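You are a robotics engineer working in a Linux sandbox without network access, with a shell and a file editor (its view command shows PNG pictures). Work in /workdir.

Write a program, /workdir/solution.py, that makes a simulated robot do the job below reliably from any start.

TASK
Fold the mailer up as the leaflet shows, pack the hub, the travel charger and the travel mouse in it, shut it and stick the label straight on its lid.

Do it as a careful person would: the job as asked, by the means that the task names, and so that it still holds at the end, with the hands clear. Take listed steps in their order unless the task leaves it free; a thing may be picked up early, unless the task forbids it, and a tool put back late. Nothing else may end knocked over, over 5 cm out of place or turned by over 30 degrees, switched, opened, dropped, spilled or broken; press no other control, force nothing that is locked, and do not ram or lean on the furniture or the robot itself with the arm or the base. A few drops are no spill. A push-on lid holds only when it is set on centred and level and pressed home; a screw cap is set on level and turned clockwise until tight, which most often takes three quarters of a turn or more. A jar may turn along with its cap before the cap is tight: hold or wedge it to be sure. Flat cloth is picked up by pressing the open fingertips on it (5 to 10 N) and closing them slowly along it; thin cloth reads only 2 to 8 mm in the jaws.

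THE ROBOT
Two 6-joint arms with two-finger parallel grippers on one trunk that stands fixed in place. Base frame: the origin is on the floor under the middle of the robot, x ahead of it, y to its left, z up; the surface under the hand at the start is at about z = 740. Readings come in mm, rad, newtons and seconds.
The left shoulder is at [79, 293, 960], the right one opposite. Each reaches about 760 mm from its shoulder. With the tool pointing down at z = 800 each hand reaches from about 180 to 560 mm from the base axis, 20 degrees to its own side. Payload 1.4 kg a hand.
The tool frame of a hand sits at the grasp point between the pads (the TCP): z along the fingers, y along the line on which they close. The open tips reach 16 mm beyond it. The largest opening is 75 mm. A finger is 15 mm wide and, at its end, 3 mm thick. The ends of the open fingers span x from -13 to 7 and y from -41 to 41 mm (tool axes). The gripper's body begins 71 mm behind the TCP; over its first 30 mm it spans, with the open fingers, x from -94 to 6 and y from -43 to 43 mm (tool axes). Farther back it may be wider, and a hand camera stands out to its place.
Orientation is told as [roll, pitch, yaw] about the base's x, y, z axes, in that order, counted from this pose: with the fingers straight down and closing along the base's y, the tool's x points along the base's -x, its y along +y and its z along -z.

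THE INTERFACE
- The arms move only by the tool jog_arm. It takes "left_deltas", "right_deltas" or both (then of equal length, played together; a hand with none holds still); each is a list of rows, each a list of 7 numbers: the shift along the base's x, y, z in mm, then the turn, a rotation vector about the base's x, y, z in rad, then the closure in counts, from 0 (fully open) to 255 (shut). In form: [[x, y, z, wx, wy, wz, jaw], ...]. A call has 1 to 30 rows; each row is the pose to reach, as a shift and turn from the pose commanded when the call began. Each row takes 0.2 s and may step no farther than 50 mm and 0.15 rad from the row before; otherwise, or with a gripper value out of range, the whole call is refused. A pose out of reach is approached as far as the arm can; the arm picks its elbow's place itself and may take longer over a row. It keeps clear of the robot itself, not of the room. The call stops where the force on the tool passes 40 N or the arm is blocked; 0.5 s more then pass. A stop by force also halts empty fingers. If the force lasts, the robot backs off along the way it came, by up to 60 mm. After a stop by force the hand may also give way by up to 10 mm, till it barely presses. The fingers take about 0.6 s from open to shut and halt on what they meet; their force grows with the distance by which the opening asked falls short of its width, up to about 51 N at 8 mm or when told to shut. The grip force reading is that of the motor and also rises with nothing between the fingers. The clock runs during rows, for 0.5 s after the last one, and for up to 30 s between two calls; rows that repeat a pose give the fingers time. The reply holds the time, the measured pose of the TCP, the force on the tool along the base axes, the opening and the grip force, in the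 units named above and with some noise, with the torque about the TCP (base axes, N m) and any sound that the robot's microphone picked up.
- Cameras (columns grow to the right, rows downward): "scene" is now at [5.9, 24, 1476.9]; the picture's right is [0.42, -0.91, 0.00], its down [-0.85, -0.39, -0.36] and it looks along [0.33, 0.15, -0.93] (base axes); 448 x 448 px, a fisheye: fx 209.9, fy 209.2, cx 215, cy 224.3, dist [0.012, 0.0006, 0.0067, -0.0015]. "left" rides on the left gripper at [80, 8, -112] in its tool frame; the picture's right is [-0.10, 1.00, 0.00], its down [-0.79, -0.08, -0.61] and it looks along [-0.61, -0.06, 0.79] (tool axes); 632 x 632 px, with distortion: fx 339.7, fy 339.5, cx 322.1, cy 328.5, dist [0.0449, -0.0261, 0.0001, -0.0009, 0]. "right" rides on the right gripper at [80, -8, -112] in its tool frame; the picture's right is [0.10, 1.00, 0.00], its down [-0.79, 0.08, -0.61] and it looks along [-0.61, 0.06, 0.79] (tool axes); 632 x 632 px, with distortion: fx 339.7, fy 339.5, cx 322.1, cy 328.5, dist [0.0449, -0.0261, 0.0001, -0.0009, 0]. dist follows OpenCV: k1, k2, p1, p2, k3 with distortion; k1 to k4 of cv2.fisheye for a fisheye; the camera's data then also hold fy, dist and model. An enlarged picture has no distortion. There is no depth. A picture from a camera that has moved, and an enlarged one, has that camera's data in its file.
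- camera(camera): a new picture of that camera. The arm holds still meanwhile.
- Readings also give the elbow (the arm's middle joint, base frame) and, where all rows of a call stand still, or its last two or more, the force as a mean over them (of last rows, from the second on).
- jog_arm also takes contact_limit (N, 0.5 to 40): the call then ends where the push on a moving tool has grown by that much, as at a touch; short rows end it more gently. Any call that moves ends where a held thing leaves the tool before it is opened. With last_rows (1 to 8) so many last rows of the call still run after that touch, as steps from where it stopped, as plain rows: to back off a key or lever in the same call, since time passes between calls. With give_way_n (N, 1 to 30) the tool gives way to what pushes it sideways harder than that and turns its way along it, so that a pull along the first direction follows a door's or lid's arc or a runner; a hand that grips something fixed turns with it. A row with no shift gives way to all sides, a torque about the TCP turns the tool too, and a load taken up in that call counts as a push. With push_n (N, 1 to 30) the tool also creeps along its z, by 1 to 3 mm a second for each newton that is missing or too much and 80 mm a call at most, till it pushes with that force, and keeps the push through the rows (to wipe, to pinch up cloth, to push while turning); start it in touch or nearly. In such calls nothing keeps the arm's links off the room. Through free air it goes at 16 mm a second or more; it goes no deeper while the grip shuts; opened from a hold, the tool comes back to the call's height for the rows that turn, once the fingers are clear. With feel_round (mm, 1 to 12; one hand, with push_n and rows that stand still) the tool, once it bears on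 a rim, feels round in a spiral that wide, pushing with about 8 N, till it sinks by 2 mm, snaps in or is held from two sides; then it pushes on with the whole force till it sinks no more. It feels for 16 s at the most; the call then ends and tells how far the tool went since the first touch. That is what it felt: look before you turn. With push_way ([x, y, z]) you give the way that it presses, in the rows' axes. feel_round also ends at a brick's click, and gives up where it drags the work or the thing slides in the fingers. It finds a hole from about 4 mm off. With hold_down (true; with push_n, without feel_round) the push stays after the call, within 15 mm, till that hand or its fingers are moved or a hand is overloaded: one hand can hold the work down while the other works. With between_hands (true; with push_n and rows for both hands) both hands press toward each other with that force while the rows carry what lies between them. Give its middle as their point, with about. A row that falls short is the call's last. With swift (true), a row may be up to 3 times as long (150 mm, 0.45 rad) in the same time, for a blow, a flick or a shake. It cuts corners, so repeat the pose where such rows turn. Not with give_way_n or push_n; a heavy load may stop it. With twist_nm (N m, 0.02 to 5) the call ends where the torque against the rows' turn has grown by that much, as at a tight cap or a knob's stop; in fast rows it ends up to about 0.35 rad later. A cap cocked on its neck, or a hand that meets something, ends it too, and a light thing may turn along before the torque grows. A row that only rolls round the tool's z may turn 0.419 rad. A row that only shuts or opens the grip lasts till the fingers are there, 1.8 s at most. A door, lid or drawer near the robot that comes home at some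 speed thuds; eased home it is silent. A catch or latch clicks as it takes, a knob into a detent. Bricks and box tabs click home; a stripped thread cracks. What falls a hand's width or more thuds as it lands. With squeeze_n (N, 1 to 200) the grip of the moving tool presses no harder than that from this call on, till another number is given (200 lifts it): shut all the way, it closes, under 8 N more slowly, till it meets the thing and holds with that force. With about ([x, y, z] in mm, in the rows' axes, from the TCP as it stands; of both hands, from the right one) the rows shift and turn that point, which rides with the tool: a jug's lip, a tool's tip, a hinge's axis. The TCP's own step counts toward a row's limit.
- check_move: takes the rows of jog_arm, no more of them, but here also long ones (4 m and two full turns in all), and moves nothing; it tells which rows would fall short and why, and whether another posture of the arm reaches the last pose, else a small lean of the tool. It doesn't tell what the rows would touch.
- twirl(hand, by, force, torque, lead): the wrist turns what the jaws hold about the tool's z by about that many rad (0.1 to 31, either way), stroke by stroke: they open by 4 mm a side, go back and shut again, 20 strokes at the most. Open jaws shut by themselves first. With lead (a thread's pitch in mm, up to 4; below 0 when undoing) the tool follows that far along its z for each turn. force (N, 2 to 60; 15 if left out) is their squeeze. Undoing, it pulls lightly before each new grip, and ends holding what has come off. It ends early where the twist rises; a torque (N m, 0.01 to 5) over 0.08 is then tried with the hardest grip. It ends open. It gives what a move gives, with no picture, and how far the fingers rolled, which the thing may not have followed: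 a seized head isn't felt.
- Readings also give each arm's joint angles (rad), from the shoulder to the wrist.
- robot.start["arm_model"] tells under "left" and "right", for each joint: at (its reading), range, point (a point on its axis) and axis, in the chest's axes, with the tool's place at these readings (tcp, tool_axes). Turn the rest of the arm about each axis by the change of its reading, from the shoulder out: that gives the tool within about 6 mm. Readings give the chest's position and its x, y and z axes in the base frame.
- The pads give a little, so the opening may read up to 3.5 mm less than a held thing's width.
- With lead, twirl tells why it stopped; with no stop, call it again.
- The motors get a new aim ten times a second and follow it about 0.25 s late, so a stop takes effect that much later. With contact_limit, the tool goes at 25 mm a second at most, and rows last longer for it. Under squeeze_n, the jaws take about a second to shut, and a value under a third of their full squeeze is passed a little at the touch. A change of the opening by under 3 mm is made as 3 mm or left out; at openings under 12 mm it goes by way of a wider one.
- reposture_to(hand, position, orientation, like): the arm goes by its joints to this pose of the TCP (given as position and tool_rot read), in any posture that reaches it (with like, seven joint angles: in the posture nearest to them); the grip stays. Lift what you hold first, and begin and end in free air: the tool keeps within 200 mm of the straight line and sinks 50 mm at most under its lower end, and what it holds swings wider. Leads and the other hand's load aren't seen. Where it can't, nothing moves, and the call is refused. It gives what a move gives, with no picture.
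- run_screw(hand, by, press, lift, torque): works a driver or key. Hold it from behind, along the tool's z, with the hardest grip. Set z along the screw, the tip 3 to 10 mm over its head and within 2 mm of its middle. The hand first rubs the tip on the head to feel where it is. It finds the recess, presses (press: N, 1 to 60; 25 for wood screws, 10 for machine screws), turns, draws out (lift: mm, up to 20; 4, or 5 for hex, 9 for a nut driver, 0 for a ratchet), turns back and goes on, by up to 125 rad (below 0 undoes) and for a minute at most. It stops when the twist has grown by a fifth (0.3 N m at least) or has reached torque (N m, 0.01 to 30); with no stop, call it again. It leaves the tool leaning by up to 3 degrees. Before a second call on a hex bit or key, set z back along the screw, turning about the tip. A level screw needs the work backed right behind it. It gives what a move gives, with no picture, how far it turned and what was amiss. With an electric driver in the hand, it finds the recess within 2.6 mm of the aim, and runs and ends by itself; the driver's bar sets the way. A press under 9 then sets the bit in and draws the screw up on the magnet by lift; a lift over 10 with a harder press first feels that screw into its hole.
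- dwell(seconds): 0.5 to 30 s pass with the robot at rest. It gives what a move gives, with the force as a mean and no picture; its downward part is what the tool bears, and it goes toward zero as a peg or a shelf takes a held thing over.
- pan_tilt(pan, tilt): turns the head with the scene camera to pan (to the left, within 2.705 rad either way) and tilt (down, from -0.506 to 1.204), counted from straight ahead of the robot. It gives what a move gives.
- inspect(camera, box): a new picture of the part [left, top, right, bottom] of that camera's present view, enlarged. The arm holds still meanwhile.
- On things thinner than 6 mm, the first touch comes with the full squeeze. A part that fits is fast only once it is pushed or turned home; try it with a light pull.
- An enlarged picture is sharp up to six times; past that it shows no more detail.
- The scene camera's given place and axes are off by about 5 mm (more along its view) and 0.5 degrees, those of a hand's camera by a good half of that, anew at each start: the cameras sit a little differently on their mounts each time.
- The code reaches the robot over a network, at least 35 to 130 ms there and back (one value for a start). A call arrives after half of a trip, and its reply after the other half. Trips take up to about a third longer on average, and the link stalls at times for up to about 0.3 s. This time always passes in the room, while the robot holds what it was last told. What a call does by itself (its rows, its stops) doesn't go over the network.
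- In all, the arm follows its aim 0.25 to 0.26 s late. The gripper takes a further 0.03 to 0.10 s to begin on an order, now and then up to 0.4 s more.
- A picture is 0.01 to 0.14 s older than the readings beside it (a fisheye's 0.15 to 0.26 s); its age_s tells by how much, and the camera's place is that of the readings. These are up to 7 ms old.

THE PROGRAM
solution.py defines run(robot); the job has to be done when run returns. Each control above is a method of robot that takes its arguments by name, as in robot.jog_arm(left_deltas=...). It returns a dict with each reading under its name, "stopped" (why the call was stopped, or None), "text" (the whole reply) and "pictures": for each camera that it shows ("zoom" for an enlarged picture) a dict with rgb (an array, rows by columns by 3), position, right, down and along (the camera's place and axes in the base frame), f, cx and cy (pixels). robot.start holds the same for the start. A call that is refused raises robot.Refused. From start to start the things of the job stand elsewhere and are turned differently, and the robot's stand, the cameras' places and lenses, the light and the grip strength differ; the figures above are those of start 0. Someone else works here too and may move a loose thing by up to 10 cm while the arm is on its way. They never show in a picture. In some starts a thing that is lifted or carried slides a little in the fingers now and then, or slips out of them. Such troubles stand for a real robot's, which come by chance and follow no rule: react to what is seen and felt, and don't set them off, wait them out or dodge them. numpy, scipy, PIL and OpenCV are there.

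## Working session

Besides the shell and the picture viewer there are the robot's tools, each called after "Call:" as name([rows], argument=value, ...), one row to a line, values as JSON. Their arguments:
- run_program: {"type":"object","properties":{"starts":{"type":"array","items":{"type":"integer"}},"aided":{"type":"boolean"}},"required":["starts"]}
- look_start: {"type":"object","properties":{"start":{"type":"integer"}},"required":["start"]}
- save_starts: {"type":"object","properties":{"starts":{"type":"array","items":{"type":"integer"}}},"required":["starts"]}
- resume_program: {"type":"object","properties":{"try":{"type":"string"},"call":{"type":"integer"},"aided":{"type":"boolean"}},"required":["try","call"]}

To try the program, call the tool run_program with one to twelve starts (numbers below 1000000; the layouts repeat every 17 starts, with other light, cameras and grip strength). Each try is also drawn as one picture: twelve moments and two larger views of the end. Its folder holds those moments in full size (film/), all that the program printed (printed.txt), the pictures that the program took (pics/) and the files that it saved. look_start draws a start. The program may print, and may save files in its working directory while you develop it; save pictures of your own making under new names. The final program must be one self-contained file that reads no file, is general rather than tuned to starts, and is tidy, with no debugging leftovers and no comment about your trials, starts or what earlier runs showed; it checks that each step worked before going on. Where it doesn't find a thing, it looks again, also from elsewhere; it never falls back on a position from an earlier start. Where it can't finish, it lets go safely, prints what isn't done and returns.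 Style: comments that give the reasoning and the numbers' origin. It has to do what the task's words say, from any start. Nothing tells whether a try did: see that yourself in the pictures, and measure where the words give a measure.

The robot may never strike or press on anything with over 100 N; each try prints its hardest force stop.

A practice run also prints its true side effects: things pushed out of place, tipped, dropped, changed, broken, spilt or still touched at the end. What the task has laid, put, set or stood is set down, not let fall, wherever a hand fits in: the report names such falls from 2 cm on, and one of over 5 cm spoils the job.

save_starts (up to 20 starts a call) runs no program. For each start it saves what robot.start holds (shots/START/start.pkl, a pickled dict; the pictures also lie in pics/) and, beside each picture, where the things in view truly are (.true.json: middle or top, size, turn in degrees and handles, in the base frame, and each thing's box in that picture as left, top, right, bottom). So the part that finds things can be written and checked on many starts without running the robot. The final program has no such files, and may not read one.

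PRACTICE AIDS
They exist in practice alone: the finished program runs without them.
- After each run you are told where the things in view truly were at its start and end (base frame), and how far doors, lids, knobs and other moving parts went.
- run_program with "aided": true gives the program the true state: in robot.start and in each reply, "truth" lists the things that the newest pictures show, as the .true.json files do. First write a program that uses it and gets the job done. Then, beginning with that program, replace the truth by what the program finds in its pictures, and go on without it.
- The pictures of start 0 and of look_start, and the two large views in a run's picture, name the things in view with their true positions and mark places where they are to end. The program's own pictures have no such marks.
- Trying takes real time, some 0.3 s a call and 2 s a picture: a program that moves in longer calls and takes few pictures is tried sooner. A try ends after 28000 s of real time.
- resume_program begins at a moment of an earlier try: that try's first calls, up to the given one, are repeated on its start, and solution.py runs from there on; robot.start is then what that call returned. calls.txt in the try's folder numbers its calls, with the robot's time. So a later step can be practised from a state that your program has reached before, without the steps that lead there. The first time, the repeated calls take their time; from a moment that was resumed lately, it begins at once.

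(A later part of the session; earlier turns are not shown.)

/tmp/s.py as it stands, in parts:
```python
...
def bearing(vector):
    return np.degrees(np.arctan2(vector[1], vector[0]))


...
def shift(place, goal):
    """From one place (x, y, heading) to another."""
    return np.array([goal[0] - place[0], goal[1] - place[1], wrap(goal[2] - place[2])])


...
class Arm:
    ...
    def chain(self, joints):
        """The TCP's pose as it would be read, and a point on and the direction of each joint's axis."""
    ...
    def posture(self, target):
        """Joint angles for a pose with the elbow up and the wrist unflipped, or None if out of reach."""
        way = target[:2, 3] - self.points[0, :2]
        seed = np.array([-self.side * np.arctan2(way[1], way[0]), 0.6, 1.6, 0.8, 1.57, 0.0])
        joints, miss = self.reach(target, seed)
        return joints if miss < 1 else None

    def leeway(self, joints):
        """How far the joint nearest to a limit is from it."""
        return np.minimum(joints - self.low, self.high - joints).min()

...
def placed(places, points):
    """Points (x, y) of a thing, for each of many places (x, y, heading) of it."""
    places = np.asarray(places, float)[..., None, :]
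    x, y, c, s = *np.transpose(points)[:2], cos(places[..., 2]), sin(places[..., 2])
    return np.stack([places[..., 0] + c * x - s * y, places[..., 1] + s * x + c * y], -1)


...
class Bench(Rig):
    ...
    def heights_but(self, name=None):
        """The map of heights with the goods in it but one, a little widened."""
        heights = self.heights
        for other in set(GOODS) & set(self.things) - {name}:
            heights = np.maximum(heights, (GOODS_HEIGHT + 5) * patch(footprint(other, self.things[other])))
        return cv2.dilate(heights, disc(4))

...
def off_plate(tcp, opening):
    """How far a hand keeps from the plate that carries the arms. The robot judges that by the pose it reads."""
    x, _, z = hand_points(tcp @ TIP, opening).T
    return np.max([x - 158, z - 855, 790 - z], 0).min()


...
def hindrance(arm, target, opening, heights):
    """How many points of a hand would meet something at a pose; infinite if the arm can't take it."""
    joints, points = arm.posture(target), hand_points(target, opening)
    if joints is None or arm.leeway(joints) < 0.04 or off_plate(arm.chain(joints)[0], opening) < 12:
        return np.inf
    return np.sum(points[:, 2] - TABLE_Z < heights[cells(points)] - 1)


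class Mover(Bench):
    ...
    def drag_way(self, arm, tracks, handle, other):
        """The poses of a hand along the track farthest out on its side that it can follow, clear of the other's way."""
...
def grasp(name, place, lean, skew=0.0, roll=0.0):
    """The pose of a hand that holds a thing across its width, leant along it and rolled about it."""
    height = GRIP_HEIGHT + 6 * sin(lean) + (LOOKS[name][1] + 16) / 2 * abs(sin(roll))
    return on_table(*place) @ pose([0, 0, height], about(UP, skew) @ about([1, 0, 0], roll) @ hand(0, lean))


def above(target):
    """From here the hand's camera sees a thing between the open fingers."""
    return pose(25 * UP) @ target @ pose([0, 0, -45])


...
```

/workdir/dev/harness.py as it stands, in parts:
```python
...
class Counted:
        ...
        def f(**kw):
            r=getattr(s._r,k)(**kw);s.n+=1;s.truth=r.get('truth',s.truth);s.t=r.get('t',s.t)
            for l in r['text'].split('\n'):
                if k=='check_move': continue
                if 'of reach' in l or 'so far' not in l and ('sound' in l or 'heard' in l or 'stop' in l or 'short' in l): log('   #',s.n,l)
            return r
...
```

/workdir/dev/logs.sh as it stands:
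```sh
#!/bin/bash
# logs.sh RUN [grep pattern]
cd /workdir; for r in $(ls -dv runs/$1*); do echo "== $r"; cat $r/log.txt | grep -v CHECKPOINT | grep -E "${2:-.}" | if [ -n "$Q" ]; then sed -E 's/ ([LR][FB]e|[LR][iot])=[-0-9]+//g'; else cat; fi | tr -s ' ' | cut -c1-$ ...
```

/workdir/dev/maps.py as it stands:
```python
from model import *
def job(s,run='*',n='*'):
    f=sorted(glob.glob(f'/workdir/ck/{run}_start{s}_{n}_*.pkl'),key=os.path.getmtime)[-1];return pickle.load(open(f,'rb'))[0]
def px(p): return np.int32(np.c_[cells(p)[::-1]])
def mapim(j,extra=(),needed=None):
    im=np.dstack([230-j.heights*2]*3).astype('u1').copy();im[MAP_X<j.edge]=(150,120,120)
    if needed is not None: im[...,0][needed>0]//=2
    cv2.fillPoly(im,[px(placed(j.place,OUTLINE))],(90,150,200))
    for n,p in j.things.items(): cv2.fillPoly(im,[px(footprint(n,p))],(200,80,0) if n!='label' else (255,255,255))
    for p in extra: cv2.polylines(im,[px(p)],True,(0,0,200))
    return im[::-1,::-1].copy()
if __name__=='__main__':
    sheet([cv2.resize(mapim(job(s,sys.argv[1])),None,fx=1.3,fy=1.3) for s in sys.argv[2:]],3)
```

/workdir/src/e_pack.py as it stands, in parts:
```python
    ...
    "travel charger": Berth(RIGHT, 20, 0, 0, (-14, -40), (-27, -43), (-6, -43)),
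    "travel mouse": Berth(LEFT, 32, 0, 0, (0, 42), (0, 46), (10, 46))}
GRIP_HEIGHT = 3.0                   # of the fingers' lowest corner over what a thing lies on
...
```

```bash
cd /workdir/dev && cat dry.py | head -60; cat > t66.py <<'EOF'
from oracle import *
from maps import job
j=job(108,'105',470);a=j.arms[1];name='travel mouse';H=j.heights_but(name)
for place in ([335.6,352.6,14.8],[338.5,354.5,9],[338.1,354.1,8.7]):
    t=grasp(name,np.array(place),32)
    for T,o in ((t,59),(above(t),75)):
        q=a.posture(T);print(place,None if q is None else (q*57.3,round(a.leeway(q),3),round(off_plate(a.chain(q)[0],o))),hindrance(a,T,o,H))
j=job(110,'105',[f.split('_')[2] for f in sorted(glob.glob('/workdir/ck/105_start110_*'),key=os.path.getmtime)][1]);print(j.edge)
j.place=np.array([291,-75.4,38.4]);goal=np.array([236.5,-10,0]);Hh=FLAT_BLANK
tracks = placed(np.linspace(j.place, j.place + shift(j.place, goal), 6), Hh.points)
tracks += (tracks - tracks.mean(0)) * (0.17 + 2 / (np.linalg.norm(tracks[5] - tracks[0], axis=1)[:, None] + 1))
way=[]
for arm in j.arms.values():
    way=j.drag_way(arm,tracks.swapaxes(0,1),Hh,way)
    for w in way:
        q=arm.posture(w);print(arm.name,w[:3,3],bearing(-w[:3,0]).round(),q*57.3,round(off_plate(arm.chain(q)[0],0)),arm.chain(q)[0][:3,3],arm.chain(q)[0][:3,2]*57)
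EOF
python t66.py; sed -n '237,252p' ../runs/105_start110/calls.txt | tr '\n' ';'; cd ..; Q=1 W=200 dev/logs.sh 105_start112 . | sed -n '/--- 8/,/--- 9/p' | grep -v survey
```

```text
"""kinematic dry run of the job code with clearance checks"""
import harness
from model import *
def links(side,q):
    p=ARMS[side].chain(q)[1]
    return np.array([*np.linspace(p[2],p[3],7),(p[3]+p[4])/2,p[4]]),np.array([36]*6+[42,40,42.])
def arm_gap(qs,gaps):
    C={s:np.vstack([v[::3] for v in clouds(s,ARMS[s].tip_at(qs[s]),gaps[s]).values()]) for s in SIDES};S={s:links(s,qs[s]) for s in SIDES}
    T={s:cKDTree(C[s]) for s in SIDES}
    d=[T[1].query(C[-1])[0].min()]+[(T[-s].query(S[s][0])[0]-S[s][1]).min() for s in SIDES]
    d.append((np.linalg.norm(S[1][0][:,None]-S[-1][0],axis=-1)-S[1][1][:,None]-S[-1][1]).min())
    return min(d)
def where():
    f=sys._getframe()
    while f and (f.f_code.co_name in('where','play','move','lead','stroke','hop','hold','travel','rise') or '/src/' not in f.f_code.co_filename): f=f.f_back
    return f'{f.f_code.co_name}:{f.f_lineno}' if f else ''
def make(cls):
    class Dry(cls):
        edge=250.
        def __init__(s,place,folds={}):
            class R: start=START;n=0;truth=[]
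            cls.__init__(s,R());s.place=np.array(place,float);s.folds=dict(folds);s.steps=[];s.where=[]
            for a in s.arms.values(): a.joints=a.goal=a.posture(pose([330,a.side*200,900],hand()))
        def play(s,plans,**o):
            for i in range(max(map(len,plans.values()))):
                for a,p in plans.items(): a.goal,a.push,a.opening=p[min(i,len(p)-1)];a.joints=a.goal;a.gap=a.opening
                s.where.append(where());s.steps.append(({k:a.goal for k,a in s.arms.items()},{k:a.opening for k,a in s.arms.items()},s.box,dict(s.folds)))
            return 'click click'
        def settle(s,*a):pass
        def rest(s,*a):pass
        def survey(s,*a,**k):pass
        def expect(s,*a): pass
        def allows(s,*a): return True
        def sight(s,*a): return 0
        def holds(s,*a): return True
        def report(s,tag,skip=(),lim=3):
            m={}
            def put(k,v,i):
                if v<m.get(k,(1e9,))[0]: m[k]=(v,i)
            last={}
            for i,(qs,gaps,box,folds) in enumerate(s.steps):
                put('ARMS',arm_gap(qs,gaps)-40,i);fr=panel_frames(box,folds)
                for k in SIDES:
                    if last.get(k) is qs[k]: continue
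                    last[k]=qs[k];t='L' if k>0 else 'R'
                    mm=np.minimum(qs[k]-ARMS[k].low,ARMS[k].high-qs[k]);put(f'{t}j{mm.argmin()+1}',np.degrees(mm.min())-8,i)
                    w=ARMS[k].chain(qs[k])[1];put(t+'reach',515-np.linalg.norm(w[3]-w[1])-20,i)
                    p=np.vstack(list(clouds(k,ARMS[k].tip_at(qs[k]),gaps[k]).values()))
                    put(t+'PLATE',np.maximum(p[:,0]-158,np.maximum(p[:,2]-855,790-p[:,2])).min()-25,i)
                    put(t+'/table',p[:,2].min()-TABLE_Z,i)
                    for n,F in fr.items():
                        if n not in skip and carry(F,np.r_[PANELS[n][3].mean(0),0])[2]>TABLE_Z+3:
                            d,_,d2,_=pdist(F,n,p);put(f'{t}/{pname(n)}',d.min() if d.min()>-1.2 else d2[d<0].min(),i)
            add={'ARMS':40,'PLATE':25,'reach':20}
            print(tag,f'({len(s.steps)} steps):',' '.join(f"{k}={v+add.get(k.lstrip('LR'),8 if k[1]=='j' else 0):.0f}@{i}" for k,(v,i) in m.items() if v<lim));s.old=s.steps;s.steps=[]
        def pic(s,i,folds=None,**kw):
            qs,gaps,box,f=s.old[i];return draw(box,{**f,**(folds or {})},{k:(ARMS[k].tip_at(qs[k]),gaps[k]) for k in SIDES},text=str(i),**kw)
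    return Dry
harness.state=lambda *a:None
harness.snap=lambda *a,**k:None
[335.6, 352.6, 14.8] (array([-10.4,  14.1, 154.9, -20.3,  92.6,   7. ]), np.float64(0.332), 17) 0
[335.6, 352.6, 14.8] (array([ -9.9,  -8.6, 154.7,   2.5,  92.9,   7.4]), np.float64(0.334), 10) inf
[338.5, 354.5, 9] (array([-12.3,  14.5, 154.1, -20.1,  88.6,   0.5]), np.float64(0.344), 18) 0
[338.5, 354.5, 9] (array([-12.6,  -7.8, 154.1,   2.3,  88.4,   0.2]), np.float64(0.345), 10) inf
[338.1, 354.1, 8.7] (array([-12.3,  14.5, 154.2, -20.2,  88.4,   0.2]), np.float64(0.342), 17) 0
[338.1, 354.1, 8.7] (array([-12.7,  -7.9, 154.2,   2.3,  88.2,  -0.1]), np.float64(0.343), 9) inf
198.0
left [357.5 123.9 742.8] -58.0 [ 33.2  40.  103.4  36.1  89.3 -20.4] 121 [356.  122.3 760.7] [  0.1  -0.9 -57. ]
left [375.5 125.8 742.8] -58.0 [ 31.6  42.4  98.8  38.2  89.4 -22. ] 139 [374.1 124.2 760.6] [  0.1  -0.8 -57. ]
left [391.3 123.7 742.8] -58.0 [ 30.7  45.   93.9  40.5  89.4 -22.9] 155 [390.1 122.  760.6] [  0.2  -0.8 -57. ]
left [404.5 117.9 743. ] -58.0 [ 30.5  45.9  91.8  39.9  89.5 -23.1] 164 [402.9 116.3 760.9] [  1.8  -1.7 -56.9]
left [414.6 108.7 743.3] -58.0 [ 30.9  46.2  90.9  38.   89.6 -22.6] 168 [412.5 107.4 761.2] [  4.   -2.9 -56.8]
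left [421.1  96.7 743.5] -58.0 [ 31.9  46.4  90.2  36.3  89.8 -21.7] 170 [418.6  95.5 761.5] [  5.9  -3.9 -56.6]
right [ 443.8 -201.5  743.1] 49.0 [ 18.7  46.9  90.   40.5  92.7 -28.8] 195 [ 444.7 -200.1  761.7] [  3.3  -1.7 -56.9]
right [ 409.5 -206.5  742.8] 49.0 [ 19.6  43.5  97.1  39.9  92.8 -28. ] 169 [ 411.2 -205.5  761.4] [  0.4  -2.7 -56.9]
right [ 372.6 -208.6  742.8] 49.0 [ 21.1  37.6 108.2  34.7  92.7 -26.5] 132 [ 374.5 -208.   761.2] [  0.4  -2.7 -56.9]
right [ 333.6 -207.2  742.8] 49.0 [ 23.7  32.  118.5  30.1  92.7 -23.9] 93 [ 335.7 -207.2  761.1] [  0.5  -2.7 -56.9]
right [ 293.  -202.3  742.8] 49.0 [ 27.6  26.7 127.9  26.   92.7 -20. ] 52 [ 295.4 -202.6  761.1] [  0.7  -2.6 -56.9]
right [ 251.2 -193.5  742.8] 49.0 [ 33.4  21.8 136.1  22.7  92.6 -14.2] 15 [ 254.1 -194.1  761.2] [  0.9  -2.5 -56.9]
237 291.1 s jog_arm;238 292.5 s jog_arm;239 293.4 s jog_arm;240 294.4 s jog_arm;241 296.1 s jog_arm;242 299.7 s jog_arm;243 301.5 s jog_arm;244 302.5 s jog_arm;245 303.4 s jog_arm;246 304.4 s jog_arm;247 305.4 s jog_arm;248 306.2 s jog_arm;249 306.9 s jog_arm;250 307.9 s jog_arm;251 308.6 s reposture_to;252 309.4 s reposture_to;--- 8 packing the travel charger [359] t=631.6
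[366] sight travel charger 0.72 [-1.5 0. -1.3] err[-0.1 -0.7 0.1]
[370] gripped: box 357,-14,741 h-6 B=89 F~90 lid=5 | r off [ 0.2 0.1 -0.3] F [-1 0 1] g43.5
[376] over: box 357,-14,742 h-6 TILT 1 B=89 F=90 lid=5 | r off [ 0.1 -0.1 -0.4] F [ 0 1 -2] g43.5
[380] down: box 359,-14,741 h-5 B=89 F=90 lid=3 | r off [-2.9 -0.5 2.9] F [-7 -1 12] g43.5
--- 9 packing the travel mouse [387] t=667.4
```

```bash
cd /workdir && for r in runs/098* runs/102* runs/105*; do grep -E "^\[[0-9]+\] roll:" $r/log.txt | head -2 | python -c "
import sys,re
o='${r##*/}'
for l in sys.stdin:
    s='L' if '| l' in l else 'R';o+='  '+s+' '+' '.join(re.findall(s+r'[iot]=\d+',l))+' '+re.sub(' +',' ',re.search(r'off (\[.*?\])',l)[1])
print(o)"; done
```

```text
098_start68  R Ri=42 Ro=90 Rt=99 [1.7 3.7 0.7]  L Li=41 Lo=90 Lt=100 [ 1.5 -3.1 1.4]
098_start69  L Li=49 Lo=89 Lt=98 [ 1.5 -1.2 -0.2]  R Ri=43 Ro=90 Rt=99 [1.1 3.4 0.5]
098_start70  L Li=45 Lo=90 Lt=98 [-0.7 -1.7 1.5]  R Ri=44 Ro=90 Rt=99 [ 1.8 4.3 -1.3]
098_start71  L Li=46 Lo=90 Lt=99 [-0.6 -1.6 -1.4]  R Ri=44 Ro=90 Rt=100 [ 0.6 2.8 -1. ]
098_start72  R Ri=34 Ro=90 Rt=99 [2.2 6.6 4.8]
098_start73  R Ri=47 Ro=90 Rt=99 [ 0.7 2.3 -1.5]  L Li=44 Lo=89 Lt=99 [ 1.5 -3. 3.2]
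098_start74  L Li=45 Lo=90 Lt=98 [ 1.1 -3.4 -0.2]  R Ri=38 Ro=89 Rt=98 [0.5 3.5 4.5]
098_start75  L Li=44 Lo=90 Lt=99 [-0.1 -1.8 -0.5]  R Ri=42 Ro=90 Rt=99 [0.3 2.8 3.2]
098_start76  R Ri=45 Ro=89 Rt=98 [ 1.8 2.3 -0. ]  L Li=45 Lo=89 Lt=98 [ 1.1 -2.1 2. ]
098_start80  L Li=47 Lo=90 Lt=99 [ 1.7 -2.2 -1.1]  R Ri=44 Ro=90 Rt=98 [2. 3.7 1.2]
102_start102  L Li=46 Lo=90 Lt=96 [ 1. -3.2 0.1]  R Ri=44 Ro=90 Rt=99 [0.5 1.6 0.4]
102_start103  R Ri=54 Ro=90 Rt=92 [ 0.2 2.2 -1.3]  L Li=42 Lo=90 Lt=99 [ 1.1 -2.3 2.5]
102_start104  L Li=45 Lo=90 Lt=99 [ 0.7 -2.1 0.4]  R Ri=47 Ro=89 Rt=98 [-0.8 1.6 1.1]
102_start105  L Li=48 Lo=89 Lt=98 [1.4 0.2 0.4]  R Ri=45 Ro=90 Rt=99 [ 0.4 1.7 -0.1]
102_start106
102_start108  R Ri=50 Ro=89 Rt=98 [ 0.9 2. -0.8]  L Li=45 Lo=90 Lt=99 [ 0.4 -1. -0.3]
102_start109  R Ri=47 Ro=89 Rt=98 [-0.6 3.5 1. ]  L Li=45 Lo=90 Lt=99 [ 0.6 -2.6 -0.5]
102_start110  R Ri=46 Ro=90 Rt=99 [ 1.7 2.7 -1.9]  L Li=42 Lo=90 Lt=99 [-0.3 -2.9 1.1]
102_start111  R Ri=49 Ro=89 Rt=98 [ 2. 3.1 -1. ]  L Li=45 Lo=90 Lt=99 [ 1.7 -2. 1.7]
102_start114  R Ri=47 Ro=90 Rt=98 [-1.3 2.9 0.2]  L Li=43 Lo=89 Lt=98 [-0.5 -3. 3.2]
102_start115  L Li=46 Lo=90 Lt=98 [-0.1 -2.8 -1. ]  R Ri=42 Ro=90 Rt=99 [-0.6 0.6 2.8]
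102_start116  R Ri=45 Ro=90 Rt=99 [ 2. 4.7 -1.2]  L Li=44 Lo=90 Lt=99 [ 1. -2.8 -0.9]
105_start106  R Ri=44 Ro=90 Rt=99 [-0.5 2.9 -0.7]  L Li=40 Lo=90 Lt=99 [ 3.9 -3.8 3.2]
105_start107
105_start108  R Ri=45 Ro=90 Rt=98 [ 0.4 4. -0.9]  L Li=42 Lo=90 Lt=98 [ 0.8 -2.5 3.2]
105_start110  R Ri=44 Ro=90 Rt=99 [ 0.8 2.8 -0. ]  L Li=44 Lo=90 Lt=99 [ 0.5 -3. 1. ]
105_start111  R Ri=49 Ro=89 Rt=98 [ 1.8 3.4 -1.2]  L Li=44 Lo=90 Lt=100 [-9.7 -3.5 -0.9]
105_start112  R Ri=46 Ro=90 Rt=99 [ 1.6 4. -0.8]  L Li=42 Lo=90 Lt=99 [ 0.8 -1.5 2.2]
105_start113  R Ri=45 Ro=90 Rt=99 [ 1.2 3.4 -0.9]  L Li=49 Lo=89 Lt=98 [ 1.7 -0.5 -0.8]
105_start114  R Ri=45 Ro=90 Rt=99 [ 1.5 4.6 -0.5]  L Li=14 Lo=90 Lt=27 [-4.1 4.5 4.5]
105_start115  L Li=49 Lo=90 Lt=98 [ 0.1 -3.7 -2. ]  R Ri=46 Ro=90 Rt=98 [1.3 3.5 0.7]
105_start117  R Ri=46 Ro=90 Rt=98 [2.6 2.7 0.1]  L Li=47 Lo=90 Lt=99 [-0.4 -1.3 -1.6]
105_start118  R Ri=46 Ro=90 Rt=99 [ 3.2 4.3 -0.8]  L Li=47 Lo=89 Lt=98 [ 6.4 -2.3 -1. ]
105_start119  R Ri=46 Ro=90 Rt=99 [ 1.5 2.3 -0. ]  L Li=47 Lo=90 Lt=99 [ 4.6 -1.5 0.3]
```

```bash
cd /workdir; wc -l src/*.py; ls
```

```text
   168 src/a_base.py
    79 src/b_card.py
   284 src/c_arm.py
   128 src/d_blank.py
   189 src/d_sight.py
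   232 src/e_bench.py
   286 src/e_move.py
   194 src/e_pack.py
   387 src/f_fold.py
   159 src/g_shut.py
   176 src/h_label.py
   116 src/i_job.py
  2398 total
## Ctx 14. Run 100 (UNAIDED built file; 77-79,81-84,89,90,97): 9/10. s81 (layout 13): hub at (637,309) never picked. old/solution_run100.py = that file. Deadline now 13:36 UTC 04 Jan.
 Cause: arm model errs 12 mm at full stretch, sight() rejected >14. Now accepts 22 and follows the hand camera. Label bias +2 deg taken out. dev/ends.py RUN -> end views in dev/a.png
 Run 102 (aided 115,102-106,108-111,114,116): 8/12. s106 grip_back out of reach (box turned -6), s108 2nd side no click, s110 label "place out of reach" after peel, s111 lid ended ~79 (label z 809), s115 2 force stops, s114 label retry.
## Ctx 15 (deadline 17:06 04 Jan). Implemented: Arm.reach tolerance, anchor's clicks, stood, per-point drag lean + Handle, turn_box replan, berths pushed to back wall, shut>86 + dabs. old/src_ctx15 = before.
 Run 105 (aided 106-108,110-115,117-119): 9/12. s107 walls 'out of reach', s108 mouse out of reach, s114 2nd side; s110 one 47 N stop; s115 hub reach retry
ck
dev
old
pics
runs
shots
solution.py
src
start0
```

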